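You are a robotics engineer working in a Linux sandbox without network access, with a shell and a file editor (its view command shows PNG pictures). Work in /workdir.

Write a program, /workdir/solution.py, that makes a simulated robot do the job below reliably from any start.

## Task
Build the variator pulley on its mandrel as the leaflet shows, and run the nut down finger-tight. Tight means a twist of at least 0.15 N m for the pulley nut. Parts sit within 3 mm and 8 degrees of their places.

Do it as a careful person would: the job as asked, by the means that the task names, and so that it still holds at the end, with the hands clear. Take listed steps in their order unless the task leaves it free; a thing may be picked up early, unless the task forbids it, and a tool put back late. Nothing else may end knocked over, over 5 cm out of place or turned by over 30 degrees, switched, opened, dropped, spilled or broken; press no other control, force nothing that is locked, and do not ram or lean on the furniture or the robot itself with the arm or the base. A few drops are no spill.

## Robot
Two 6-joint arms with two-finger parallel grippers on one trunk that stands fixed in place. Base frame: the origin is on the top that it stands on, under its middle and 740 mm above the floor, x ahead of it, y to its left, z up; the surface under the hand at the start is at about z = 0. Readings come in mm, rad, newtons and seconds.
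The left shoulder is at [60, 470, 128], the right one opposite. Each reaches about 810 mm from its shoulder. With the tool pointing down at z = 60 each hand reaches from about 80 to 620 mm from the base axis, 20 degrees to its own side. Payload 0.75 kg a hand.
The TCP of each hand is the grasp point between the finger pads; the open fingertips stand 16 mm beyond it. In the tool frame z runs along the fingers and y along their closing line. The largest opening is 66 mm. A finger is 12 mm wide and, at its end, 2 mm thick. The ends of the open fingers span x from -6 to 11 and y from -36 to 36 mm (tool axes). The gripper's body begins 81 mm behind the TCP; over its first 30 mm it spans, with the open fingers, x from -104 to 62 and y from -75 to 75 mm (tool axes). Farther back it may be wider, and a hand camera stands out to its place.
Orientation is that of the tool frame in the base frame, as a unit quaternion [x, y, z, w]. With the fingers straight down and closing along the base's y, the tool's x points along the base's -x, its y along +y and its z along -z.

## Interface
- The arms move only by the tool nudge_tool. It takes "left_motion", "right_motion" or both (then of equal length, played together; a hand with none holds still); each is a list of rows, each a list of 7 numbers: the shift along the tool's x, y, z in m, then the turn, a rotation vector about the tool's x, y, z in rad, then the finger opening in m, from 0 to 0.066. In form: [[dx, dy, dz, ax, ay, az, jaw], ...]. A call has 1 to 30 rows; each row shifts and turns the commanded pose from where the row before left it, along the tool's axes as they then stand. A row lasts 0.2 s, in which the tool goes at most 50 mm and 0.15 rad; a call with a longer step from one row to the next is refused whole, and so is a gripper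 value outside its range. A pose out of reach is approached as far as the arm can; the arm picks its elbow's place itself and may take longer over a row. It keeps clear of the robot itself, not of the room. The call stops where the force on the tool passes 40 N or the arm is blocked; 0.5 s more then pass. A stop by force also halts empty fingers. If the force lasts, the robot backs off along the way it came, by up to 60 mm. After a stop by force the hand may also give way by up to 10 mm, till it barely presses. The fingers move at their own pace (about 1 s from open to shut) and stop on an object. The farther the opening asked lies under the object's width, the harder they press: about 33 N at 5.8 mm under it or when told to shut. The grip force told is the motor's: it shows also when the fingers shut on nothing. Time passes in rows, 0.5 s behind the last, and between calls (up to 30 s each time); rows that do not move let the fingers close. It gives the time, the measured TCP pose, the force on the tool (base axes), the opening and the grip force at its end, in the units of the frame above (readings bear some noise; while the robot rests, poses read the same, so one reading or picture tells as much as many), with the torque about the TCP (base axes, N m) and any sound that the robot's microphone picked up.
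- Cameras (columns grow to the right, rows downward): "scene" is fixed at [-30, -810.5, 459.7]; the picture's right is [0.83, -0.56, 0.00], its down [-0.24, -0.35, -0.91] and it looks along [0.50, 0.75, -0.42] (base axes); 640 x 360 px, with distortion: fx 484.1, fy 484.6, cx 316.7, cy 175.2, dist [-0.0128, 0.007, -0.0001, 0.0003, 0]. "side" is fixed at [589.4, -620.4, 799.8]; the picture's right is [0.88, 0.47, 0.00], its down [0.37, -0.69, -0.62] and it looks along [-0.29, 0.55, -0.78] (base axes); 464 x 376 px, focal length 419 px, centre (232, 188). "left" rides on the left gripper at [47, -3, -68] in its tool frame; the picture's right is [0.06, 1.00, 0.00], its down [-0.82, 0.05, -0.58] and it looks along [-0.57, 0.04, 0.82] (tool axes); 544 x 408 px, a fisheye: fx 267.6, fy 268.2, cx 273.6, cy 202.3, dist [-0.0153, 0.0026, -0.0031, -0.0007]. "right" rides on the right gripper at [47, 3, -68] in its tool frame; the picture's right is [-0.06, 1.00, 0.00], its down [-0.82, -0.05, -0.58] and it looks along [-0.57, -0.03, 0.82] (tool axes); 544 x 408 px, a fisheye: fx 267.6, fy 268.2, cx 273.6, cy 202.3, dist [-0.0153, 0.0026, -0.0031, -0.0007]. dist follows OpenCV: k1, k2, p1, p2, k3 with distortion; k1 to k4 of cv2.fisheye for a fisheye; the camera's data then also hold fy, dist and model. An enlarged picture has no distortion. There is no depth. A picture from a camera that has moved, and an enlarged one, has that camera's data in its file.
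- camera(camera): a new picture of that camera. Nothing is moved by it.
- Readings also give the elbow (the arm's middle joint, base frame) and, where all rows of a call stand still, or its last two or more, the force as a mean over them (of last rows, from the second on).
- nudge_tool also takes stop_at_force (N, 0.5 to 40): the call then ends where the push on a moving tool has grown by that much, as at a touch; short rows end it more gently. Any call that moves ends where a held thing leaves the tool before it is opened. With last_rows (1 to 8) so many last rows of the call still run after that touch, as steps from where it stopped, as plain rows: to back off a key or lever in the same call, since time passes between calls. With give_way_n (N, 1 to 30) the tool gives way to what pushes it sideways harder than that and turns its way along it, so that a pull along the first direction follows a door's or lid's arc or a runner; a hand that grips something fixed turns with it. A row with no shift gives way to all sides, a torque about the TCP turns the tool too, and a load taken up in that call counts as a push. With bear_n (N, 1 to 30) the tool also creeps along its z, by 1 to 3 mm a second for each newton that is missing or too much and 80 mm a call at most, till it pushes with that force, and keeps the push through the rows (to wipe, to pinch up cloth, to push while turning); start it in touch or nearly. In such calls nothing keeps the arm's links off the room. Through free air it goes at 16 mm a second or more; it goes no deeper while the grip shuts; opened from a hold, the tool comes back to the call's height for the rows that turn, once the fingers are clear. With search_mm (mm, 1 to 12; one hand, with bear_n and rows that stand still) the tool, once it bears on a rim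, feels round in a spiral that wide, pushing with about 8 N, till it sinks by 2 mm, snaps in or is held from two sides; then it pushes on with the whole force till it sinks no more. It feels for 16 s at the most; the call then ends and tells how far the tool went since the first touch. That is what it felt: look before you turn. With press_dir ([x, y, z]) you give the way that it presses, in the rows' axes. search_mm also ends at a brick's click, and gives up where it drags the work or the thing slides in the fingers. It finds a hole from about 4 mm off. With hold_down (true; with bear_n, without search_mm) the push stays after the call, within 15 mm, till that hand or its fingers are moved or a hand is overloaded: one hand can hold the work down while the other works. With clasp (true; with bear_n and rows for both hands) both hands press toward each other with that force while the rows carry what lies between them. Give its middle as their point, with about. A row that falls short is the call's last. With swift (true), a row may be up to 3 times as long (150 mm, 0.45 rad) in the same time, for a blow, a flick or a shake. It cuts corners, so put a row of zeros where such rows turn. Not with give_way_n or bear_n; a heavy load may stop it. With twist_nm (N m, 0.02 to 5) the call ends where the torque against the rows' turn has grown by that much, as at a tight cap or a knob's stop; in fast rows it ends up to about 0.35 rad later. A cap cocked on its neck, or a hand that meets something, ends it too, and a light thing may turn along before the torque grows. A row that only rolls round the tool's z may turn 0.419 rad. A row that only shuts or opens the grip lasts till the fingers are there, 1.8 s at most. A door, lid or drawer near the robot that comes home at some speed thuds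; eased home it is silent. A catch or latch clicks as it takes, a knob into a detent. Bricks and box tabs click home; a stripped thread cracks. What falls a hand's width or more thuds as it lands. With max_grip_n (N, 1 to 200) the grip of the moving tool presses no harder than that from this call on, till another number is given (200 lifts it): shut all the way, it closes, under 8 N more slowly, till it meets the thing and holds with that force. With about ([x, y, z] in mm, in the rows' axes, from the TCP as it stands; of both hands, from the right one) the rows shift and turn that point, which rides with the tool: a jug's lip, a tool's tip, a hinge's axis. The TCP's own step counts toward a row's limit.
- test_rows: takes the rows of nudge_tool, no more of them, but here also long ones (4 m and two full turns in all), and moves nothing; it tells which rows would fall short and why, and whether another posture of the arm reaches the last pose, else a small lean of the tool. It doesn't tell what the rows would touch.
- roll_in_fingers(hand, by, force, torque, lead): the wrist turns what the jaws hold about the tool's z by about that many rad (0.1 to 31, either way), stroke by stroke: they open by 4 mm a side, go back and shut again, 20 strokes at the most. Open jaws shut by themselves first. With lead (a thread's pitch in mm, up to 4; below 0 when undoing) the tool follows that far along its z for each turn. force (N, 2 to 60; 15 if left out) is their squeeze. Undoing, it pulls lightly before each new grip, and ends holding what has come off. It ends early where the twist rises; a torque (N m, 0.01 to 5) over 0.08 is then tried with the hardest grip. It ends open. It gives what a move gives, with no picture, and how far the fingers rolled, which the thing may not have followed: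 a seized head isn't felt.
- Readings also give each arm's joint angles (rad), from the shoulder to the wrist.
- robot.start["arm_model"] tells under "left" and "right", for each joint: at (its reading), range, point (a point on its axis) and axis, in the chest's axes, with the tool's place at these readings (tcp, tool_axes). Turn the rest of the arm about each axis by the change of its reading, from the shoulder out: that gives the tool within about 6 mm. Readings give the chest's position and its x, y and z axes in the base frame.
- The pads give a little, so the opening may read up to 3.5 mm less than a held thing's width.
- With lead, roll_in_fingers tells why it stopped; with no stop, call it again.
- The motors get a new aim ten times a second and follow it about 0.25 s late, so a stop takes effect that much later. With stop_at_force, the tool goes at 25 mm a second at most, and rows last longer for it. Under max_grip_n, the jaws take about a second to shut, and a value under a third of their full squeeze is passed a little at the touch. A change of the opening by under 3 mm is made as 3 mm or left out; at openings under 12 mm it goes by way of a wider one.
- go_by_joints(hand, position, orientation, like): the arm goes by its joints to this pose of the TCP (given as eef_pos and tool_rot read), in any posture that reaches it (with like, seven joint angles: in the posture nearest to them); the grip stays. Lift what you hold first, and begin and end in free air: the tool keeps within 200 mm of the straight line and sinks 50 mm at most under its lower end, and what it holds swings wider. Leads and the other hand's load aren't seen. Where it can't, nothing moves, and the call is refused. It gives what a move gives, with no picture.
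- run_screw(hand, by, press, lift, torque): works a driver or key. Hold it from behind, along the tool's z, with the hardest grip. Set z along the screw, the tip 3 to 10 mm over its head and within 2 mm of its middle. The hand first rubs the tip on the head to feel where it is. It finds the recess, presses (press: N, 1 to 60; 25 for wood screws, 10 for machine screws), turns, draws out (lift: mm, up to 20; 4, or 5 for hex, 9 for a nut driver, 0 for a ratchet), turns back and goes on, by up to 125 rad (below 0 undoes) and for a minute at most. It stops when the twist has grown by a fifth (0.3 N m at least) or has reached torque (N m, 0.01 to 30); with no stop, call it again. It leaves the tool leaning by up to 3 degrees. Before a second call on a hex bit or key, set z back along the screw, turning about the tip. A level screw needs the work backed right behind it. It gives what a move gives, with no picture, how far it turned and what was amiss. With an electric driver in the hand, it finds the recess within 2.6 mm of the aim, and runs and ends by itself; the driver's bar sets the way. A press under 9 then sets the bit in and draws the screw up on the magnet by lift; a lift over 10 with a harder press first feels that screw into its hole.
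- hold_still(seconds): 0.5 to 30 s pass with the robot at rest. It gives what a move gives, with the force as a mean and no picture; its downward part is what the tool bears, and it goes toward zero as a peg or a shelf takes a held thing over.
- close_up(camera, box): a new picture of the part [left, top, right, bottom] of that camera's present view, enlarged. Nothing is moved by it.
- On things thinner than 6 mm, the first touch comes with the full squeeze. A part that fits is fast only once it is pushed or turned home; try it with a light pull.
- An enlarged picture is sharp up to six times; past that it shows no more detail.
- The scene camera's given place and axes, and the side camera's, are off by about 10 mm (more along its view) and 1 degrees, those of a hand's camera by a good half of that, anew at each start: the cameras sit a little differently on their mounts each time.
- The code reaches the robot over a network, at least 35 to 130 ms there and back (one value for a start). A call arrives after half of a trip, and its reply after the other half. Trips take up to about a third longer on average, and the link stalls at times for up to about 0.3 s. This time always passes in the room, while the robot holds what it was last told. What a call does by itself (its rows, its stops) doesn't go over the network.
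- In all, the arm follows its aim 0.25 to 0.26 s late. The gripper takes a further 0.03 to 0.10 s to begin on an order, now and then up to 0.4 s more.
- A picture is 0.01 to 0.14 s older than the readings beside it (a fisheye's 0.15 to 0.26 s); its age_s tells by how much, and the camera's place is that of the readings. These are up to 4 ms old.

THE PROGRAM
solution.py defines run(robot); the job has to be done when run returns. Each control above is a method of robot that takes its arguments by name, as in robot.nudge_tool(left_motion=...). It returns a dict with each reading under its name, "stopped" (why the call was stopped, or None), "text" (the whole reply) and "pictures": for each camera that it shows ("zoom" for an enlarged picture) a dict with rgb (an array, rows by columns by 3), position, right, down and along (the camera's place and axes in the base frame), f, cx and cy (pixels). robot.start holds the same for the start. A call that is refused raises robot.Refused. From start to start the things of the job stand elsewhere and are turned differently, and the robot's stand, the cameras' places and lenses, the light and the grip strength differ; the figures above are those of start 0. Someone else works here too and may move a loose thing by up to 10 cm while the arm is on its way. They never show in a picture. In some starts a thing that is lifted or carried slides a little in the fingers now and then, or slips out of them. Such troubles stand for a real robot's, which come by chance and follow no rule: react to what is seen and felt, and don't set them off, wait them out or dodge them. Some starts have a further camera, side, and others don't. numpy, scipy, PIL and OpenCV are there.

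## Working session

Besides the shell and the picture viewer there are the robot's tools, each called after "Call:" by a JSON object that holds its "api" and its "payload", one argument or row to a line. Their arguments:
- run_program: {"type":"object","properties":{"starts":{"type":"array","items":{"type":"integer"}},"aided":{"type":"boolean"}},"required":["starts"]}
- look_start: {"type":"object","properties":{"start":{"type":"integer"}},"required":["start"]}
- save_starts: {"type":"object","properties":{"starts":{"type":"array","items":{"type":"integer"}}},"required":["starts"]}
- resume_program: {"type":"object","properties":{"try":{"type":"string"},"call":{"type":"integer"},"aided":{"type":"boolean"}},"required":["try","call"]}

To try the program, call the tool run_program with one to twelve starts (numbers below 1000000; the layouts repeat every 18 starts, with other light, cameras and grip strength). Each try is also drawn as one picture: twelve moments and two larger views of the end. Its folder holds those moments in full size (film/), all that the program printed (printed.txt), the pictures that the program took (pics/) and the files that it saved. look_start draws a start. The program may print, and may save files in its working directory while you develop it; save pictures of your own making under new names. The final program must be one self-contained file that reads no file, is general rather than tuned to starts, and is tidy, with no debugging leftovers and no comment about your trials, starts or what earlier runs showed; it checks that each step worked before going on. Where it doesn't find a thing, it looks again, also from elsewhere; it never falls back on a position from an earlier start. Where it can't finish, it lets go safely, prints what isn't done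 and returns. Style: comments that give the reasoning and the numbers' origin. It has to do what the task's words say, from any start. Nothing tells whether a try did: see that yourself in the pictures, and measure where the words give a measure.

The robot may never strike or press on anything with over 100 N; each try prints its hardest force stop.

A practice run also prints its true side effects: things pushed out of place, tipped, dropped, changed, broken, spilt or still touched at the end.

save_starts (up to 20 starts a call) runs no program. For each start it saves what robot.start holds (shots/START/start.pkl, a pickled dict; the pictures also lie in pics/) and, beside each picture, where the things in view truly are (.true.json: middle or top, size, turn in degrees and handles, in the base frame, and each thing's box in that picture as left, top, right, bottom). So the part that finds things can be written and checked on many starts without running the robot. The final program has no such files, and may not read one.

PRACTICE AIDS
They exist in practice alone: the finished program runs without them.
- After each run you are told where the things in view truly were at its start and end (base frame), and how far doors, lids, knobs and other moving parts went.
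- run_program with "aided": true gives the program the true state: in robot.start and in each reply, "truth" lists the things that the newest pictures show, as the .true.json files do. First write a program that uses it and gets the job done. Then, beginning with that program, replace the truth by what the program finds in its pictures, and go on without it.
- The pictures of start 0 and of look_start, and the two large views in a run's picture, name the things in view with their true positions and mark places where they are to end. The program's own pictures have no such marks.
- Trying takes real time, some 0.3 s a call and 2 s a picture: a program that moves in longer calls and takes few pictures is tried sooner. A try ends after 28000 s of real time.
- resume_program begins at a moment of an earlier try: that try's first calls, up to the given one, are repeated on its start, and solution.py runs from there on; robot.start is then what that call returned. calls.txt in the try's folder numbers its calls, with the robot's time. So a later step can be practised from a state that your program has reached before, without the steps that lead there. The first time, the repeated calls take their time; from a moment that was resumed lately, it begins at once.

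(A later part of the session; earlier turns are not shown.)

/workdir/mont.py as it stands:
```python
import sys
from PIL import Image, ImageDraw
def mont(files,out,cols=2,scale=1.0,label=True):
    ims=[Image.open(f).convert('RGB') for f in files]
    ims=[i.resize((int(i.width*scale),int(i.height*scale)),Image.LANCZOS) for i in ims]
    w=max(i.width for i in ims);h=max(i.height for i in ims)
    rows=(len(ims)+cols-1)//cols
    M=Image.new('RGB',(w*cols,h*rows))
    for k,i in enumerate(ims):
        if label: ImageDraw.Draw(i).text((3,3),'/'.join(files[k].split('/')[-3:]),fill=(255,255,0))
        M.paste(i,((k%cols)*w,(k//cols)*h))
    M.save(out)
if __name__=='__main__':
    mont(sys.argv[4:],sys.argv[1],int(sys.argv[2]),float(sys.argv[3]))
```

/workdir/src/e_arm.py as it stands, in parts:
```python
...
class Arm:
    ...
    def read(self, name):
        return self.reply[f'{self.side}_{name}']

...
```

```bash
cd /workdir; ls runs/053_start1008/k01*; python mont.py v/m.jpg 3 0.5 runs/053_start1008/k011* runs/053_start1008/k012* runs/053_start1008/k013* runs/053_start1008/k014* runs/053_start1008/k015* runs/053_start1008/k016*; grep -n "examine\|survey" runs/053_start1008/out.txt | cut -c1-600 | head -30
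```

```text
runs/053_start1008/k010_seated.jpg
runs/053_start1008/k011_hover.jpg
runs/053_start1008/k012_hover.jpg
runs/053_start1008/k013_hover.jpg
runs/053_start1008/k014_hold.jpg
runs/053_start1008/k015_stack.jpg
runs/053_start1008/k016_stack.jpg
runs/053_start1008/k017_hold.jpg
runs/053_start1008/k018_hover.jpg
runs/053_start1008/k019_hold.jpg
14:examine [428. 232.   0.] 84 [('ramp plate', 0.81, 315), ('ramp plate', 0.81, 314), ('sliding face', 0.25, -158)]
15:examine [164.  32.   0.] 124 [('sliding face', 0.8, 414), ('sliding face', 0.8, 413)]
16:examine [ 292. -272.    8.] 20 [('roller', 0.82, 135), ('roller', 0.82, 135), ('roller', 0.3, -32)]
17:examine [ 332. -272.    8.] 20 [('roller', 0.82, 134), ('roller', 0.81, 134), ('roller', 0.31, -29)]
18:examine [ 292. -316.    8.] 20 [('roller', 0.83, 138), ('roller', 0.83, 138), ('roller', 0.32, -25)]
19:examine [ 330. -316.    8.] 20 [('roller', 0.82, 136), ('roller', 0.82, 136), ('roller', 0.32, -25)]
20:examine [ 292. -362.    8.] 20 [('roller', 0.82, 136), ('roller', 0.82, 136), ('roller', 0.35, -15)]
21:examine [ 330. -364.    8.] 20 [('roller', 0.83, 139), ('roller', 0.83, 139), ('roller', 0.3, -31)]
22:examine [ 420.  -398.    18.4] 34 [('washer', 0.83, 154), ('washer', 0.83, 151), ('washer', 0.82, 149)]
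23:examine [ 216. -190.    0.] 26 [('nut', 0.83, 176), ('nut', 0.83, 176), ('nut', 0.54, 38)]
24:examine [ 398. -230.    8.] 18 [('slide guide', 0.49, 39), ('slide guide', 0.48, 30), ('slide guide', 0.41, 5)]
25:examine [368. 148.   0.] 22 [('steel bush', 0.85, 191), ('slide guide', 0.5, 42), ('slide guide', 0.5, 33)]
26:examine [ 444. -266.    8.] 24 [('slide guide', 0.77, 112), ('slide guide', 0.77, 112), ('slide guide', 0.59, 68)]
27:examine [ 310. -398.    0.] 24 [('slide guide', 0.82, 153), ('slide guide', 0.82, 153), ('slide guide', 0.67, 82)]
28:examine [ 266. -244.    0.] 26 [('slide guide', 0.57, 52), ('slide guide', 0.52, 39), ('slide guide', 0.47, 24)]
29:examine [ 266. -244.    0.] 26 [('slide guide', 0.45, 18), ('slide guide', 0.43, 12), ('slide guide', 0.42, 8)]
30:examine [ 334.  -134.     9.6] 34 [('slide guide', 0.81, 158), ('slide guide', 0.81, 158), ('slide guide', 0.67, 109)]
31:survey 160.5 [('ramp plate', array([432.664, 233.195,   4.367])), ('sliding face', array([162.753,  35.317,  19.314])), ('roller', array([ 293.05 , -270.63 ,   17.552])), ('roller', array([ 331.39 , -270.946,   18.039])), ('roller', array([ 292.862, -315.671,   17.809])), ('roller', array([ 330.857, -315.951,   18.09 ])), ('roller', array([ 292.726, -360.38 ,   17.79 ])), ('roller', array([ 330.729, -360.672,   17.998])), ('washer', array([ 418.647, -395.533,   19.624])), ('nut', array([ 220.073, -189.412,    6.644])), ('steel bush', array([366.575, 149.612,  15.791])), ('slide guide', arra
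161:examine [ 248. -100.    0.] 116 [('sliding face', 0.82, 430), ('sliding face', 0.81, 429)]
```

View /workdir/v/m.jpg

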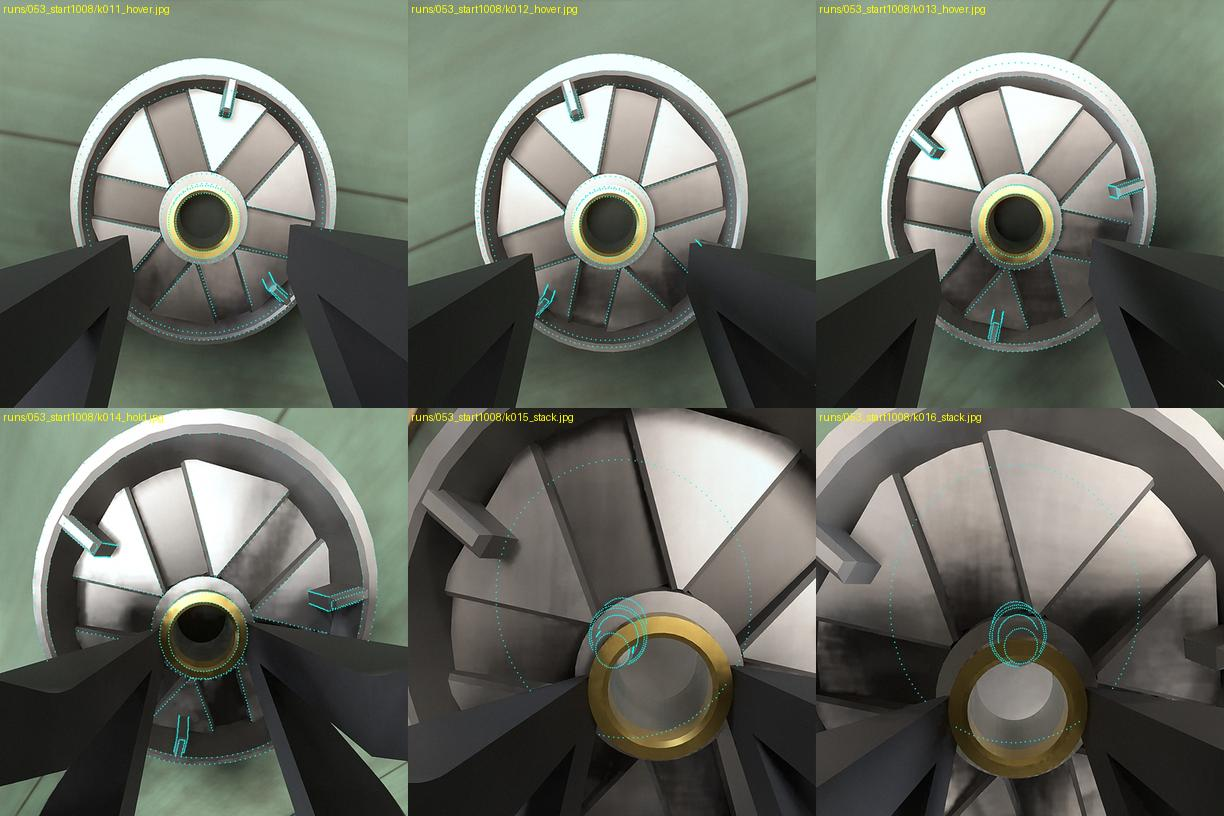

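```bash
cd /workdir; cat src/b_view.py; cat x1.py
```

```text
# --------------------------------------------------------------------------
# Pictures, and fitting a shape's edges to them.
# --------------------------------------------------------------------------

EDGE_FLOOR = 0.16   # colour step (root of 8-bit values, over 2 px) that stands out of the grain


class Lens:
    """Projection of one picture, in the camera's own frame."""

    def __init__(self, picture):
        self.focal = np.array([picture['f'], picture.get('fy', picture['f'])], float)
        self.centre = np.array([picture['cx'], picture['cy']], float) - 0.5
        self.model, self.dist = picture.get('model'), picture.get('dist')
        self.size = np.array(picture['rgb'].shape[1::-1])

    def _radius(self, angle):
        """Distance from the picture's centre, in focal lengths, of a ray so far off the axis."""
        if self.model == 'fisheye':
            return angle * np.polyval([*self.dist[::-1], 1], angle ** 2)
        r = np.tan(np.minimum(angle, 1.5))
        return r * np.polyval([self.dist[1], self.dist[0], 1], r ** 2) if self.model else r

    def pixels(self, points):
        side = np.linalg.norm(points[..., :2], axis=-1, keepdims=True) + 1e-9
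        radius = self._radius(np.arctan2(side, points[..., 2:]))
        return points[..., :2] / side * radius * self.focal + self.centre

    def rays(self, pixels):
        flat = (pixels - self.centre) / self.focal
        angles = np.linspace(0, 1.4, 1400)
        angle = np.interp(np.linalg.norm(flat, axis=-1, keepdims=True), self._radius(angles), angles)
        return np.concatenate([unit(flat) * np.sin(angle), np.cos(angle)], axis=-1)

    def shows(self, pixels, margin=2):
        inside = np.all((pixels >= margin) & (pixels <= self.size - 1 - margin), axis=-1)
        if self.model == 'fisheye':  # the image circle ends 1.07 focal lengths out
            inside &= np.linalg.norm((pixels - self.centre) / self.focal, axis=-1) < 1.03
        return inside


def stated_pose(picture):
    u, _, vt = np.linalg.svd(np.column_stack([picture[k] for k in ('right', 'down', 'along')]))
    return pose(picture['position'], u @ vt)


def lookup(image, pixels):
    """Bilinear values of an image at an (n, m, 2) array of pixel places."""
    return cv2.remap(image, np.float32(pixels), None, cv2.INTER_LINEAR, borderMode=cv2.BORDER_REPLICATE)


class View:
    """A picture with its lens, the camera's pose, and the tints in which that camera shows the table."""

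    def __init__(self, picture, camera, table):
        self.lens, self.camera, self.table, self.rgb = Lens(picture), camera, table, picture['rgb']
        # The square root evens out contrast between lit and shaded places.
        self.tone = cv2.GaussianBlur(np.sqrt(np.float32(self.rgb) + 4), (0, 0), 0.8)
        self.blockers, self.maps = NOTHING, {}

    @property
    def eye(self):
        return self.camera[:3, 3]

    def pixels(self, points):
        return self.lens.pixels(apply(inv(self.camera), points))

    def rays(self, pixels):
        return self.lens.rays(np.asarray(pixels, float)) @ self.camera[:3, :3].T

    def scale(self, point):
        """Pixels per mm at a point, across the line of sight."""
        across = unit(np.cross(point - self.eye, self.camera[:3, 1]))
        return norm(self.pixels(point + across) - self.pixels(point))

    def sees(self, points, triangles, slack=0.7):
        """Which points lie in the picture with nothing in front of them."""
        seen = self.lens.shows(self.pixels(points))
        offsets = points[seen] - self.eye
        hit = first_hit(self.eye, unit(offsets), np.concatenate([triangles, self.blockers]))
        seen[seen] = hit > np.linalg.norm(offsets, axis=1) - slack
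        return seen

    def burnt_out(self, pixels):
        """Which places are overexposed all round, in two colours or more."""
        around = pixels[:, None] + np.array([(0, 0), (2, 2), (2, -2), (-2, 2), (-2, -2)])
        return np.median(lookup(self.tone, around) ** 2 - 4, axis=2).min(axis=1) > 249

    def tints(self, pixels):
        """How pale (short of green), warm and bright places are. Against the table, the light's cast drops out."""
        red, green, blue = np.moveaxis(np.log(lookup(self.tone, pixels) ** 2 + 2), -1, 0)
        return np.stack([(red + blue) / 2 - green, red - blue, green], axis=-1) - self.table

    def coloured(self, kind, placement, hiding=NOTHING):
        """The share of a part's visible surface that has the colour it should."""
        corners = self.pixels(apply(placement, kind.corners))
        grid = np.stack(np.meshgrid(*np.linspace(corners.min(axis=0), corners.max(axis=0), 24).T), axis=-1)
        rays = self.rays(grid.reshape(-1, 2))
        own = first_hit(self.eye, rays, apply(placement, kind.shape.triangles))
        seen = ((own < first_hit(self.eye, rays, np.concatenate([hiding, self.blockers])))
                & self.lens.shows(grid).ravel())
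        # In the hand's shadow, brightness counts against the rest of the picture.
        shade = min(np.median(np.log(self.tone[::8, ::8, 1] ** 2 + 2)) - self.table[2], 0)
        tints = self.tints(grid).reshape(-1, 3)[seen] - Z * shade
        return np.sum(np.all((tints > kind.colour[0]) & (tints < kind.colour[1]), axis=1)) / max(len(tints), 30)

    def edge_samples(self, shape, placement, hiding=NOTHING, most=1500):
        """The shape's visible edge points and their directions."""
        points, tangents = shape.samples(apply(inv(placement), self.eye))
        chosen = slice(None, None, math.ceil(len(points) / most))
        points, tangents = apply(placement, points[chosen]), tangents[chosen] @ placement[:3, :3].T
        seen = self.sees(points, np.concatenate([apply(placement, shape.triangles), hiding]))
        seen &= np.abs(np.sum(unit(points - self.eye) * tangents, axis=1)) < 0.985
        return points[seen], tangents[seen]

    def edge_normals(self, points, tangents):
        """Pixel places of edge points, and the unit normals of the edges there."""
        pixels = self.pixels(points)
        along = unit(self.pixels(points + 0.1 * tangents) - pixels)
        return pixels, np.stack([-along[..., 1], along[..., 0]], axis=-1)

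    def find_edges(self, pixels, normals, reach, keep=3):
        """Offsets along each normal of the strongest colour steps, and their strengths."""
        step = max(0.5, reach / 24)
        count = math.ceil(reach / step) + 3
        offsets = np.arange(-count, count + 1) * step
        along = np.c_[normals[:, 1], -normals[:, 0]][:, None]
        line = pixels[:, None] + normals[:, None] * offsets[:, None]
        profile = sum(lookup(self.tone, line + along * shift) for shift in (-3, -1.5, 0, 1.5, 3)) / 5
        lag = max(1, round(1 / step))
        slope = np.linalg.norm(profile[:, 2 * lag:] - profile[:, :-2 * lag], axis=2)
        before, here, after = slope[:, :-2], slope[:, 1:-1], slope[:, 2:]
        peaks = np.where((here > before) & (here >= after) & (here > EDGE_FLOOR), here, 0)
        place = offsets[lag + 1:-lag - 1] + step * 0.5 * (after - before) / np.maximum(2 * here - before - after, 1e-6)
        best = np.argsort(-peaks, axis=1)[:, :keep]
        return np.take_along_axis(place, best, 1), np.take_along_axis(peaks, best, 1)

    def edge_maps(self, shrink):
        """For each of eight directions, how clear an edge lies near each place of the shrunk picture."""
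        if shrink not in self.maps:
            small = cv2.resize(self.tone, None, fx=1 / shrink, fy=1 / shrink, interpolation=cv2.INTER_AREA)
            gx, gy = (cv2.Sobel(small, -1, a, 1 - a) / 4 for a in (1, 0))
            maps = []
            for angle in np.arange(8) * math.pi / 8:
                c, s = math.cos(angle), math.sin(angle)
                clear = np.linalg.norm(c * gx + s * gy, axis=2) - 1.5 * np.linalg.norm(s * gx - c * gy, axis=2)
                clear = cv2.dilate(np.maximum(clear - EDGE_FLOOR, 0), np.ones((3, 3)))
                maps.append(clear / (clear + 4 * EDGE_FLOOR))
            self.maps[shrink] = np.array(maps)
        return self.maps[shrink]

    def slide(self, shape, placement, reach, hiding=NOTHING, shrink=2):
        """Shift a shape across the view, by up to reach mm, to where its edges agree best."""
        points, tangents = self.edge_samples(shape, placement, hiding, most=240)
        if len(points) < 12:
            return 0.0, placement
        pixels, normals = self.edge_normals(points, tangents)
        middle = points.mean(axis=0)
        r = math.ceil(reach * self.scale(middle) / shrink)
        maps = np.pad(self.edge_maps(shrink), ((0, 0), (r, r + 1), (r, r + 1)))
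        kinds = np.round(np.arctan2(normals[:, 1], normals[:, 0]) * 8 / math.pi).astype(int) % 8
        score = sum(maps[kind, v:v + 2 * r + 1, u:u + 2 * r + 1]
                    for kind, (u, v) in zip(kinds, np.int32((pixels + 0.5) / shrink)))
        score = cv2.GaussianBlur(score / len(points), (0, 0), 0.8)
        shift = shrink * (np.array(np.unravel_index(score.argmax(), score.shape))[::-1] - r)
        moved = self.eye + self.rays(self.pixels(middle) + shift) * norm(middle - self.eye)
        return float(score.max()), pose(moved - middle) @ placement


def edge_weights(misfit, strength, spread):
    """How much each candidate edge counts, given how far it lies from the model's edge."""
    like = np.minimum(strength / (4 * EDGE_FLOOR), 1) * np.exp(-0.5 * (misfit / spread) ** 2)
    return like / (like.sum(axis=1, keepdims=True) + 0.15)


Fit = collections.namedtuple('Fit', 'pose match support')
# A shape in a picture, the triangles that hide it, and its pose on the body that is being fitted.
Sight = collections.namedtuple('Sight', 'view shape hiding offset', defaults=(NOTHING, np.eye(4)))


def fit_edges(sights, start, spread, frame=None, expected=None, reaches=(8, 5, 3, 2)):
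    """Move a pose till the shape's edges lie on the pictures' edges.

    spread: how far the pose may be from the expected one, in mm along and degrees round
    the axes of frame (by default the base's axes through the shape's origin).
    match is the share of the visible edges that were found. support weighs the edges found
    against those missed, so that of two poses that both match, the one that explains more wins.
    """
    expected = start if expected is None else expected
    frame = pose(start[:3, 3]) if frame is None else frame
    prior = np.diag(1 / (np.array(spread) * [1, 1, 1, DEG, DEG, DEG]) ** 2)
    current = start
    for reach in reaches:
        found = []
        for view, shape, hiding, offset in sights:
            points, tangents = view.edge_samples(shape, current @ offset, hiding)
            if len(points) >= 12:
                pixels, normals = view.edge_normals(points, tangents)
                across = unit(np.cross(tangents, points - view.eye))
                gain = np.sum((view.pixels(points + 0.1 * across) - pixels) * normals, axis=1) / 0.1
                slope = across * gain[:, None] @ frame[:3, :3]
                # Neighbouring samples share their errors: the shape is good to about 0.06 mm, an edge
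                # to half a pixel, and a picture is worth some forty independent samples.
                trust = min(1, 40 / len(points)) / (0.5 ** 2 + (0.06 * gain) ** 2)
                found.append((np.c_[slope, np.cross(apply(inv(frame), points), slope)], trust, view.burnt_out(pixels),
                              *view.find_edges(pixels, normals, reach)))
        if not found:
            return Fit(start, 0.0, 0.0)
        jacobian, trust, burnt, offsets, strengths = (np.concatenate(column) for column in zip(*found))
        so_far = difference(inv(frame) @ current @ inv(expected) @ frame, np.eye(4))
        step = np.zeros(6)
        for share in (2, 2, 3, 3, 4, 4):
            weights = edge_weights(offsets - (jacobian @ step)[:, None], strengths, max(reach / share, 0.8))
            information = jacobian.T @ (jacobian * (trust * weights.sum(axis=1))[:, None])
            step = np.linalg.solve(information + prior,
                                   jacobian.T @ (trust * np.sum(weights * offsets, axis=1)) - prior @ so_far)
        current = frame @ pose(step[:3], rot(step[3:])) @ inv(frame) @ current
    found = weights.sum(axis=1)
    counts = np.where(burnt & (found < 0.4), 0.1, 1)        # an edge can hardly show where all is white
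    return Fit(current, float(counts @ found / counts.sum()), float(counts @ (found - 0.4)))


def best_fits(view, kind, guesses, spread, reach, hiding=NOTHING, keep=3, frame=None):
    """Fits from the most promising of several guesses, each up to reach mm off; the best comes first."""
    # Shrunk to a radius of some 35 px, a shape may be 5 degrees or a twentieth of its size off.
    shrink = int(np.clip(round(kind.radius * view.scale(apply(guesses[0], kind.middle)) / 35), 2, 6))
    slid = [view.slide(kind.shape, guess, reach, hiding, shrink) + (guess,) for guess in guesses]
    fits = []
    for _, start, guess in sorted(slid, key=lambda s: -s[0])[:keep]:
        fits.append(fit_edges([Sight(view, kind.shape, hiding)], start, spread,
                              pose(apply(start, kind.middle)) if frame is None else frame, guess,
                              reaches=(4 * shrink, 3 * shrink, 2 * shrink, 4, 3, 2)))
    return sorted(fits, key=lambda fit: -fit.support)


import pickle,time,sys
np.set_printoptions(precision=3,suppress=True,linewidth=200)
OUT=open('out.txt','w'); KEPT=[0]
def say(*a): print(*a,file=OUT,flush=True)
def keep(name,view,items):
    im=cv2.resize(view.rgb,None,fx=1.5,fy=1.5,interpolation=cv2.INTER_CUBIC); raw=im.copy()
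    for k,(shape,T) in enumerate(items):
        hid=np.concatenate([NOTHING]+[apply(t,s.triangles) for s,t in items if s is not shape])
        for u in (view.pixels(view.edge_samples(shape,T,hid)[0])+.5)*1.5-.5: cv2.circle(im,(int(round(u[0])),int(round(u[1]))),1,[(0,255,255),(255,0,255)][k%2],-1)
    KEPT[0]+=1; cv2.imwrite('k%03d_%s.jpg'%(KEPT[0],name),im[...,::-1]); print('    [k%03d]'%KEPT[0],file=OUT)
DUMPED=[0]
def dump(name,view,stack,part):
    DUMPED[0]+=1
    pickle.dump(dict(jpg=cv2.imencode('.png',view.rgb)[1],lens=view.lens.__dict__,camera=view.camera,table=view.table,blockers=view.blockers,frame=stack.frame,
        members=[(p.kind.name,p.in_frame,p is part) for p in sorted(stack.room.built(),key=lambda p:SEATS.index(p.seat))]),open('d%03d_%s.pkl'%(DUMPED[0],name),'wb'))
ARMLOG=[]
def dump_hold(view,hand,kind,tips,expected):
    DUMPED[0]+=1
    pickle.dump(dict(jpg=cv2.imencode('.png',view.rgb)[1],lens=view.lens.__dict__,camera=view.camera,table=view.table,blockers=view.blockers,kind=kind.name,tips=tips,expected=expected,tool=hand.tool,grip=hand.grip,part=id(hand.load)),open('d%03d_hold.pkl'%DUMPED[0],'wb'))
def dump_look(view,place,kinds,room):
    DUMPED[0]+=1
    pickle.dump(dict(jpg=cv2.imencode('.png',view.rgb)[1],lens=view.lens.__dict__,camera=view.camera,table=view.table,blockers=view.blockers,place=place,kinds=[k.name for k in kinds],things=[(p.kind.name,p.pose) for p in room.things()]),open('d%03d_look.pkl'%DUMPED[0],'wb'))
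```

```bash
cd /workdir; cat src/j_lookout.py; cat u1.py; cat ed.py dev.py
```

```text
# --------------------------------------------------------------------------
# Finding the things, and finding them again.
# --------------------------------------------------------------------------

# Where the hands chart the table from (x, and how far they lean back): high enough to clear the leaflet.
STATIONS = ((340, -18), (320, 0), (190, 0), (110, 22))
LEAST_COLOUR = 0.4      # share of a part that shows its colour, for all its highlights and a roller's brass ends
LARGE, SMALL = (FACE, PLATE), (BUSH, GUIDE, WASHER, NUT)


def shows_colour(view, kind, placement, hiding):
    """Whether a loose part has its colour. A guide may show mostly shaded sides, which look like the table."""
    return view.coloured(kind, placement, hiding) > LEAST_COLOUR * (0.25 if kind is GUIDE else 1)


class Lookout:
    def __init__(self, hands, room):
        self.hands, self.room = hands, room
        self.in_vain = []       # places where nothing was made out, and from which sides

    def chart_table(self, y=220):
        charts = []
        for hand in self.hands:
            for x, lean in STATIONS:
                with contextlib.suppress(Setback):
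                    hand.travel(pose((x, np.sign(hand.chain.shoulder[1]) * y, 290), spin(Y, lean * DEG) @ DOWN))
                    charts.append(Chart(hand))
            hand.table = np.median([chart.view.table for chart in charts if chart.hand is hand] or [hand.table], axis=0)
        return charts

    def survey(self):
        """Calibrate the hands, and learn where the mandrel, the leaflet, the trays and the parts are."""
        for hand in self.hands:
            hand.park()
            hand.find_fingers()
        for y in (220, 150, 290):
            charts = self.chart_table(y)
            if charts and self.find_fixtures(charts):
                return self.sweep(charts)
        raise Setback('the mandrel was not found')

    def find_fixtures(self, charts):
        room, rough = self.room, []
        for hand in self.hands:     # until they are calibrated, the two hands' charts don't agree
            own = [chart for chart in charts if chart.hand is hand] or charts
            leaflet = self.find_leaflet(own)
            blue = mosaic(own, triangles_of([leaflet] if leaflet else [])) == BLUE
            rough.append((*find_pattern(blue, base_pattern, np.arange(-90, 90, 5) * DEG), leaflet, hand))
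        score, place, room.leaflet, first = max(rough, key=lambda r: r[0])
        say('rough', [(round(float(r[0]), 2), r[1][:2, 3]) for r in rough])  # DBG
        if score < 0.15:
            return False
        room.mandrel = Part(MANDREL, place)
        room.ground = ground_heights(mosaic(charts, triangles_of(room.things())), room.mandrel)
        calibration = Calibration(self.hands, room.mandrel)
        if not (calibration.run(first) and calibration.run(first.other)):
            return False
        for chart in charts:
            chart.lay_flat()
        room.leaflet = self.find_leaflet(charts)
        colours = mosaic(charts, triangles_of(room.things()))
        room.ground = ground_heights(colours, room.mandrel)
        self.find_tray(colours)
        return True

    def find_tray(self, colours):
        """The fingers have to fit between what stands on the narrow tray, so see which way round it lies."""
        score, place = find_pattern(np.isin(colours, (WOOD, BRASS)), tray_pattern, np.arange(-90, 90, 3) * DEG)
        sides = []
        for _ in range(3 if score > 0.5 else 0):
            with contextlib.suppress(Setback):
                view = self.visit(place[:3, 3], 220, 25, sides).look(place[:3, 3], 105)
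                sides.append(unit(place[:3, 3] - view.eye))
                best, other = best_fits(view, TRAY, [place, place @ turned(Z * math.pi)], [8, 8, 2, 1, 1, 3], 10)
                say('tray', round(score, 2), best[1:], other[1:], best.pose[:3, 3] - self.room.mandrel.pose[:3, 3], heading(best.pose[:, 0]) / DEG)  # DBG
                keep('tray', view, [(TRAY.shape, best.pose)])  # DBG
                if best.match > 0.5 and best.support > other.support + 20:
                    return self.room.add_tray(upright(best.pose[:3, 3] * (1, 1, 0), heading(best.pose[:, 0])))

    @staticmethod
    def find_leaflet(charts):
        score, place = find_pattern(mosaic(charts) == WHITE, foot_pattern, np.arange(-42, 43, 3) * DEG)
        if score < 0.4:
            return None
        fit = fit_edges([Sight(chart.view, LEAFLET.shape) for chart in charts], place, [15, 15, 1, 0.3, 0.3, 3],
                        reaches=(16, 10, 6, 4))
        return Part(LEAFLET, upright(fit.pose[:3, 3] * (1, 1, 0), heading(fit.pose[:, 0])))

    def missing(self):
        return [kind for kind in KINDS if sum(part.kind is kind for part in self.room.parts) < kind.count]

    def sweep(self, charts):
        """Look closely at what the charts show and the known things don't explain, till no part is missing."""
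        room, dismissed = self.room, []
        while self.missing():
            known = np.concatenate([room.stand, triangles_of(room.things())])
            blobs = [blob for chart in charts for blob in chart.blobs(known)
                     if self.kinds_of(blob) and room.ground_at(blob.place) < 100
                     and all(norm(blob.place - other.place) > 0.4 * min(blob.size, other.size) + 4
                             for other in dismissed)]
            if not blobs:
                return
            # Large parts first, since their hubs look like small ones.
            blob = min(blobs, key=lambda blob: blob.doubt - 2 * (blob.size > 80) - 0.3 * (blob.colour != GREY))
            if not self.examine(blob.place, blob.size, self.kinds_of(blob)):
                dismissed.append(blob)

    def kinds_of(self, blob):
        kinds = {RED: (ROLLER,), BRASS: (WASHER,)}.get(blob.colour, LARGE * (blob.size > 56) + SMALL * (blob.size < 80))
        return [kind for kind in kinds if kind in self.missing()]

    def visit(self, point, distance, slant, unlike=()):
        """Take the hand that does it best to where it sees a point at about that slant, from a new side."""
        for farther in (0, 35, 70):
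            options = []
            for hand in self.hands:
                tools, cost, sights = hand.viewpoints(point, distance + farther)
                cost = cost + ((np.arccos(-sights[:, 2]) / DEG - slant) / 10) ** 2 + 2 * hand.parked
                cost += sum(4 * np.exp(6 * (sights @ earlier - 1)) for earlier in unlike)
                cost += 0.2 * np.nan_to_num(np.abs(hand.chain.inverse(tools) - hand.q)).max(axis=1)
                options += [(cost[i], hand, tools[i]) for i in np.argsort(cost)[:2] if cost[i] < np.inf]
            for _, hand, tool in sorted(options, key=lambda option: option[0]):
                with contextlib.suppress(Setback):
                    hand.travel(tool)
                    return hand
        raise Setback('the place cannot be seen')

    def examine(self, place, size, kinds):
        """Find out which part lies at a place, and how. A close call is looked at again from another side."""
        room, seen, best = self.room, [], None
        sides = [side for spot, side in self.in_vain if norm((spot - place)[:2]) < 20]
        for _ in range(3):
            place = place * (1, 1, 0) + Z * room.ground_at(place)
            try:
                hand = self.visit(place + Z * 10, 170 if size < 60 else 210, 30, sides)
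            except Setback:
                break
            view = hand.look(place + Z * 10, max(size / 2, *(kind.radius for kind in kinds)) + 20)
            sides.append(unit(place - view.eye))
            found = self.identify(view, place, kinds)
            dump_look(view, place, kinds, room)  # DBG
            say('examine', place, size, [(kind.name, round(fit.match, 2), round(fit.support)) for fit, kind in found[:3]])  # DBG
            if not found or found[0][0].match < 0.5:
                break
            fit, kind = found[0]
            rivals = [f.support for f, k in found if k is not kind or kind.mismatch(f.pose, fit.pose)[1] > 25]
            lead = fit.support - max(rivals, default=0)
            if fit.match > 0.6 and fit.support > 65:
                part = Part(kind, fit.pose)
                # From one side, a bolt at a tray's corner can pass for a guide.
                sure = fit.match > 0.7 or any(other.kind is kind and norm(other.middle - part.middle) < 5
                                              for other in seen)
                seen.append(part)
                if norm((part.middle - place)[:2]) > 14:    # at the edge of the search, its rivals may have been missed
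                    place, lead = part.middle, min(lead, 0)
                if sure and (not best or lead > best[0]):
                    best = lead, part
                    if lead > 15:
                        break
        if best:
            room.parts.append(best[1])
        elif sides:
            self.in_vain.append((place, sides[-1]))
        return bool(best)

    def identify(self, view, place, kinds, tilt=2):
        """Fits of these kinds in all ways that they can lie near a place, the best first."""
        near = [thing for thing in self.room.things() if norm(thing.middle - place) < thing.kind.radius + 90]
        hiding, found = triangles_of(near), []
        for kind in kinds:
            taken = [thing.middle for thing in near if thing.kind is kind or thing in self.room.loose(thing.kind)]
            for up in kind.rests:
                guesses = kind.resting(up, place, 10 * DEG)
                lean = max(tilt, 8 * (kind is WASHER))      # the washer may lie on a pocket's rim
                reach = 20 + 0.3 * kind.radius
                spread = [reach, reach, 4, lean, lean, 10]
                fits = best_fits(view, kind, guesses, spread, reach, hiding, keep=3 if len(guesses) > 20 else 2)
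                if kind is GUIDE and abs(up[2]) > 0.999:        # on end, its front and back are much alike
                    fits += best_fits(view, kind, [fits[0].pose @ turned(Z * math.pi)], spread, 2, hiding)
                found += [(fit, kind) for fit in fits
                          if all(norm(apply(fit.pose, kind.middle) - middle) > 8 for middle in taken)
                          and shows_colour(view, kind, fit.pose, hiding)]
        return sorted(found, key=lambda f: -f[0].support)

    def find_on(self, view, kind, places):
        """Find a part at one of some places off the table, where it may lie aslant."""
        found = [fit for place in places for fit, _ in self.identify(view, place, [kind], tilt=12)[:1]]
        say('find_on', [(round(fit.match, 2), round(fit.support)) for fit in found])  # DBG
        best = max(found, key=lambda fit: fit.support, default=None)
        if best and best.match > 0.68 and best.support > 80:
            keep('find_on', view, [(kind.shape, best.pose)])  # DBG
            self.room.parts.append(Part(kind, best.pose))

    def search_round(self, kind, place):
        """Chart the table round a place from high above, twice if need be, to find a missing part."""
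        sides = []
        for _ in range(2):
            if kind in self.missing():
                with contextlib.suppress(Setback):
                    hand = self.visit(place * (1, 1, 0), 300, 5, sides)
                    sides.append(unit(place - hand.camera[:3, 3]))
                    self.sweep([Chart(hand)])
exec(open('dev.py').read())
def say(*a): pass
def load(f):
    d=pickle.load(open(f,'rb')); rgb=cv2.imdecode(d['jpg'],1)
    v=View.__new__(View); L=Lens.__new__(Lens); L.__dict__.update(d['lens'])
    pic=dict(rgb=rgb,f=L.focal[0],fy=L.focal[1],cx=L.centre[0]+.5,cy=L.centre[1]+.5,model=L.model,dist=L.dist)
    v=View(pic,d['camera'],d['table']); v.blockers=d['blockers']
    return v,d
if __name__=='__main__':
    G=[]
    for f in sorted(glob.glob('runs/0[345]*/d*_hold.pkl')):
        d=pickle.load(open(f,'rb'))
        if d['kind']=='slide guide': G.append(f)
    print(len(G)); json.dump(G,open('guide_holds.json','w'))
import sys
def sub(f,a,b,n=1):
    p='/workdir/src/'+f+('' if f.endswith('.py') else '.py'); s=open(p).read()
    assert s.count(a)>=1, (f,'missing',a[:60])
    assert n==0 or s.count(a)==n, (f,s.count(a),a[:60])
    open(p,'w').write(s.replace(a,b))
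import glob,json,pickle,os
for _f in sorted(glob.glob('/workdir/src/[a-y]_*.py')): exec(compile(open(_f).read(),_f,'exec'))
from PIL import Image
np.set_printoptions(precision=2,suppress=True,linewidth=200)
def pic(f):
    d=json.load(open(f[:-4]+'.json')); d['rgb']=np.array(Image.open(f).convert('RGB')); return d
def draw(view,items,scale=1,color=(0,255,255),im=None):
    if im is None: im=cv2.resize(view.rgb,None,fx=scale,fy=scale,interpolation=cv2.INTER_CUBIC)
    for shape,T in items:
        hid=np.concatenate([np.zeros((0,3,3))]+[apply(t,s.triangles) for s,t in items if s is not shape])
        p,t=view.edge_samples(shape,T,hid)
        for u in (view.pixels(p)+.5)*scale-.5:
            cv2.circle(im,(int(round(u[0])),int(round(u[1]))),0 if scale<2 else 1,color,-1)
    return im
def tile(ims,cols,out):
    h=max(i.shape[0] for i in ims);w=max(i.shape[1] for i in ims);rows=-(-len(ims)//cols)
    M=np.zeros((rows*h,cols*w,3),np.uint8)
    for k,i in enumerate(ims): M[k//cols*h:k//cols*h+i.shape[0],k%cols*w:k%cols*w+i.shape[1]]=i
    Image.fromarray(M).save(out)
def shapefit(make,par,free,views,poses,reaches,group=None,verbose=True):
    """fit shape parameters + one object pose per group of views"""
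    par=dict(par); poses=[p.copy() for p in poses]; group=group or list(range(len(views)))
    for reach in reaches:
        sh=make(**par); shs=[]
        for k in free:
            shs.append(make(**{**par,k:par[k]+1e-4}))
        n=len(free)+6*len(poses); H=np.eye(n)*1e-3; g=np.zeros(n); rows=[]
        for v,gi in zip(views,group):
            T=poses[gi]; eye=apply(inv(T),v.eye)
            P,Tn=sh.samples(eye); seen=v.sees(apply(T,P),apply(T,sh.triangles))
            P,Tn=P[seen],Tn[seen]; W=apply(T,P)
            px,nr=v.edge_normals(W,Tn@T[:3,:3].T)
            off,st=v.find_edges(px,nr,reach)
            J=np.zeros((len(P),n))
            for j,s2 in enumerate(shs):
                P2=s2.samples(eye)[0]
                if len(P2)!=len(seen): P2=2*sh.samples(eye)[0]-make(**{**par,free[j]:par[free[j]]-1e-4}).samples(eye)[0]
                J[:,j]=np.sum((v.pixels(apply(T,P2[seen]))-px)*nr,1)/1e-4
            for j in range(6):
                d=np.zeros(6);d[j]=1e-4
                J[:,len(free)+6*gi+j]=np.sum((v.pixels(apply(displaced(T,d),P))-px)*nr,1)/1e-4
            rows.append((J,off,st))
        J,off,st=[np.vstack(a) for a in zip(*rows)]
        x=np.zeros(n); damp=np.r_[np.full(len(free),.05),np.tile([.01,.01,.01,100,100,100],len(poses))]
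        for sp in [reach/2,reach/2,reach/3,reach/3,reach/4,reach/4]:
            sp=max(sp,.7)
            w=edge_weights(off-(J@x)[:,None],st,sp); ws=w.sum(1)
            x=np.linalg.solve(J.T@(J*ws[:,None])/sp**2+np.diag(damp),J.T@(w*off).sum(1)/sp**2)
        for j,k in enumerate(free): par[k]+=x[j]
        poses=[displaced(T,x[len(free)+6*i:][:6]) for i,T in enumerate(poses)]
    C=np.linalg.inv(J.T@(J*ws[:,None])/sp**2+np.diag(damp))
    if verbose: print('match',ws.mean().round(2),'rms',np.sqrt((w*(off-(J@x)[:,None])**2).sum()/w.sum()).round(2),{k:(round(float(par[k]),2),round(float(C[j,j]**.5),2)) for j,k in enumerate(free)})
    return par,poses
def pnp(view,pts,px,T):
    from scipy.optimize import least_squares
    r=least_squares(lambda x:np.r_[(view.pixels(apply(displaced(T,x),pts))-px).ravel(),x[3:]*10],np.zeros(6)); return displaced(T,r.x)
COL=[(220,0,0),(0,140,0),(0,0,230),(200,140,0),(160,0,160),(0,160,160),(0,0,0)]
def plot(series,title='',size=(400,300),lines=False,xl=None,yl=None):
    W,H=size; im=np.full((H,W,3),255,np.uint8); A=np.vstack([np.c_[x,y] for x,y in series])
    lo,hi=A.min(0),A.max(0)
    if xl: lo[0],hi[0]=xl
    if yl: lo[1],hi[1]=yl
    sp=np.maximum(hi-lo,1e-9); lo=lo-.05*sp; sp=sp*1.1
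    f=lambda x,y:(int((x-lo[0])/sp[0]*W),int(H-(y-lo[1])/sp[1]*H))
    for k in (0,1):
        st=10**np.floor(np.log10(sp[k]/4)); st*= 1 if sp[k]/st<12 else 2 if sp[k]/st<24 else 5
        for v in np.arange(np.ceil(lo[k]/st),(lo[k]+sp[k])/st)*st:
            c=(150,)*3 if abs(v)<1e-9 else (225,)*3
            if k==0: u=f(v,0)[0]; cv2.line(im,(u,0),(u,H),c); cv2.putText(im,'%g'%v,(u+2,H-3),0,.35,(0,0,0))
            else: u=f(0,v)[1]; cv2.line(im,(0,u),(W,u),c); cv2.putText(im,'%g'%v,(2,u-2),0,.35,(0,0,0))
    for i,(x,y) in enumerate(series):
        P=[f(a,b) for a,b in zip(x,y)]
        for p in P: cv2.circle(im,p,2,COL[i%7],-1)
        if lines: cv2.polylines(im,[np.int32(P)],False,COL[i%7])
    cv2.putText(im,title,(40,14),0,.5,(0,0,0)); return im
def say(*a): print(*a)
def keep(*a): pass
def dump(*a): pass
def dump_hold(*a): pass
ARMLOG=[]
def unpack(d):
    v=View.__new__(View); rgb=cv2.imdecode(d['jpg'],1); v.lens=Lens.__new__(Lens); v.lens.__dict__=d['lens']; v.camera=d['camera']; v.rgb=rgb
    v.tone = cv2.GaussianBlur(np.sqrt(np.float32(rgb) + 4), (0, 0), 0.8); v.blockers=d['blockers']; v.maps={}; v.table=d.get('table',np.zeros(3)); return v
KIND={k.name:k for k in KINDS+[MANDREL,LEAFLET]}
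Fit.__module__='dev'
```

```bash
cd /workdir; cat > h1.py <<'E'
import glob,re,collections,numpy as np
S=collections.defaultdict(list)
for f in sorted(glob.glob('runs/04[4-9]_*/out.txt')+glob.glob('runs/05*_*/out.txt')):
    L=open(f).read().splitlines(); kind=None
    for i,l in enumerate(L):
        m=re.match(r'choose (.*?) (inf|[\d.]+) ',l)
        if m: kind=m.group(1)
        m=re.match(r'  hover ([\d.]+) (-?\d+) \[(.*)\]',l)
        if m:
            d=np.array(m.group(3).split(),float); nxt=next((x for x in L[i+1:] if re.match('SETBACK|  hold',x)),'')
            S[kind].append((float(m.group(1)),int(m.group(2)),d,f,L[i+1].strip(),nxt[:50]))
for k,v in S.items():
    m=np.array([x[0] for x in v]); print(k,len(v),np.percentile(m,[2,10,50]).round(2))
    for x in v:
        if x[0]<0.7 or abs(x[2][2])>3.5 or 'SETBACK' in x[5]: print('    ',x[0],x[1],x[2].round(1),x[3][5:-8],x[4],x[5])
E
python h1.py
```

```text
steel bush 51 [0.26 0.8  0.83]
     0.83 194 [-0.1 -0.5  0.6 -0.2 -0.   0. ] 049_start7 [k002] SETBACK the left hand was stopped: stopped in row 
     0.82 185 [-4.4 -5.9  0.7 -0.3  0.2 -0. ] 052_start141 [k002] SETBACK the fingers missed it
     0.26 -63 [-15.    2.2   3.8   0.4  -0.4   0. ] 052_start141 [k003] SETBACK it is not as it was
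     0.1 -135 [-2.1  8.  -5.5 -3.9  1.4  0. ] 053_start1013 [k002] SETBACK it is not as it was
sliding face 52 [0.24 0.75 0.8 ]
     0.8 422 [-0.3  1.2 -0.8  0.4 -0.1 -0.1] 050_start61 [k008] SETBACK the fingers missed it
     0.26 -140 [-1.1 -9.3 -4.6  2.2 -7.2  6.6] 050_start61 [k009] SETBACK it is not as it was
     0.11 -296 [-13.4  -6.3   4.2  -4.5  -5.8   6.6] 052_start134 [k011] SETBACK it is not as it was
     0.58 160 [-1.2  0.2 -6.7 -0.5  4.6  0.9] 053_start1008 [k011] SETBACK the fingers met something
     0.59 166 [-0.1 -0.6 -0.1  0.7  0.  -1.7] 053_start1008 [k012] SETBACK the fingers met something
     0.8 391 [ 1.2 -0.1  5.1 -0.6 -4.6  0.9] 053_start1008 [k013]   hold 0.81 355 [-0.204 -0.121  0.073  0.018  0.44
     0.8 405 [-0.4 -0.6  0.2  0.   0.5  0.3] 053_start1014 [k008] SETBACK the fingers missed it
     0.24 -165 [ 6.7 16.1 -3.4  1.4  5.1  8.2] 053_start1014 [k009] SETBACK it is not as it was
roller 289 [0.77 0.8  0.83]
ramp plate 69 [0.74 0.78 0.8 ]
     0.81 308 [ 0.  -0.6  0.1 -0.3 -0.  -0. ] 051_start131 [k052] SETBACK the left hand was stopped: stopped in row 
     0.8 283 [-0.  -0.1 -0.3 -0.1  0.1  0. ] 052_start142 [k050] SETBACK the fingers missed it
     0.09 -222 [ 1.2 -9.7  1.9 -1.6 -0.8  7.1] 052_start142 [k051] SETBACK it is not as it was
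slide guide 193 [0.63 0.73 0.82]
     0.16 -68 [-2.4  8.8 12.3  0.1 -2.8 11.6] 051_start129 [k058] SETBACK it is not as it was
     0.64 78 [ 4.2 -2.3 -1.6  0.5  0.1  0.3] 051_start134 [k093]   hold 0.67 58 [-0.538 -0.153  0.435 -0.346 -0.365
     0.6 57 [-0.3  2.1  1.4  0.7 -0.2 -0.1] 051_start134 [k104]   hold 0.5 26 [ 0.267 -0.002  0.409 -0.485 -0.087 
     0.68 71 [ 1.5  2.3 -1.1 -0.1 -0.1  1.1] 051_start134 [k114]   hold 0.63 54 [-0.361 -0.287  1.382  0.25   1.253
     0.59 56 [-0.6  0.7 -0.5 -0.2 -0.5 -0. ] 051_start134 [k119]   hold 0.48 21 [ 0.131 -0.016  0.471 -0.217 -0.513
     0.78 117 [ 1.5 -0.2 -0.8 -0.3  0.6 -0.1] 052_start140 [k076] SETBACK the fingers met something
     0.4 0 [-5.3 12.2 -8.3 -6.9 -4.1 -1.1] 053_start1022 [k086] SETBACK it is not as it was
washer 42 [0.7  0.77 0.8 ]
     0.67 97 [ 0.5  0.1 -0.   0.5  0.2 -0. ] 052_start140 [k089]   hold 0.82 129 [-0.19  -0.289  0.05   0.121  0.28
nut 46 [0.68 0.7  0.74]
     0.69 115 [-0.1 -0.8  0.6  0.3  0.   0.1] 051_start126 [k086]   hold 0.67 98 [ 0.085 -0.333  0.582  0.126  0.631
     0.68 112 [-0.5 -2.2  1.8 -0.7 -2.3 -0.4] 052_start141 [k093]   hold 0.71 113 [ 0.375 -0.311  0.957  1.153  3.29
     0.68 112 [-0.3  0.9  0.4 -2.8 -2.5 -0.6] 052_start146 [k084]   hold 0.65 92 [0.045 0.164 0.582 1.065 3.465 0.23
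     0.66 105 [ 0.6  0.4  0.9 -2.1 -3.5  0.4] 053_start1011 [k088]   hold 0.72 116 [ 0.303  0.109  0.319 -0.301  3.63
```

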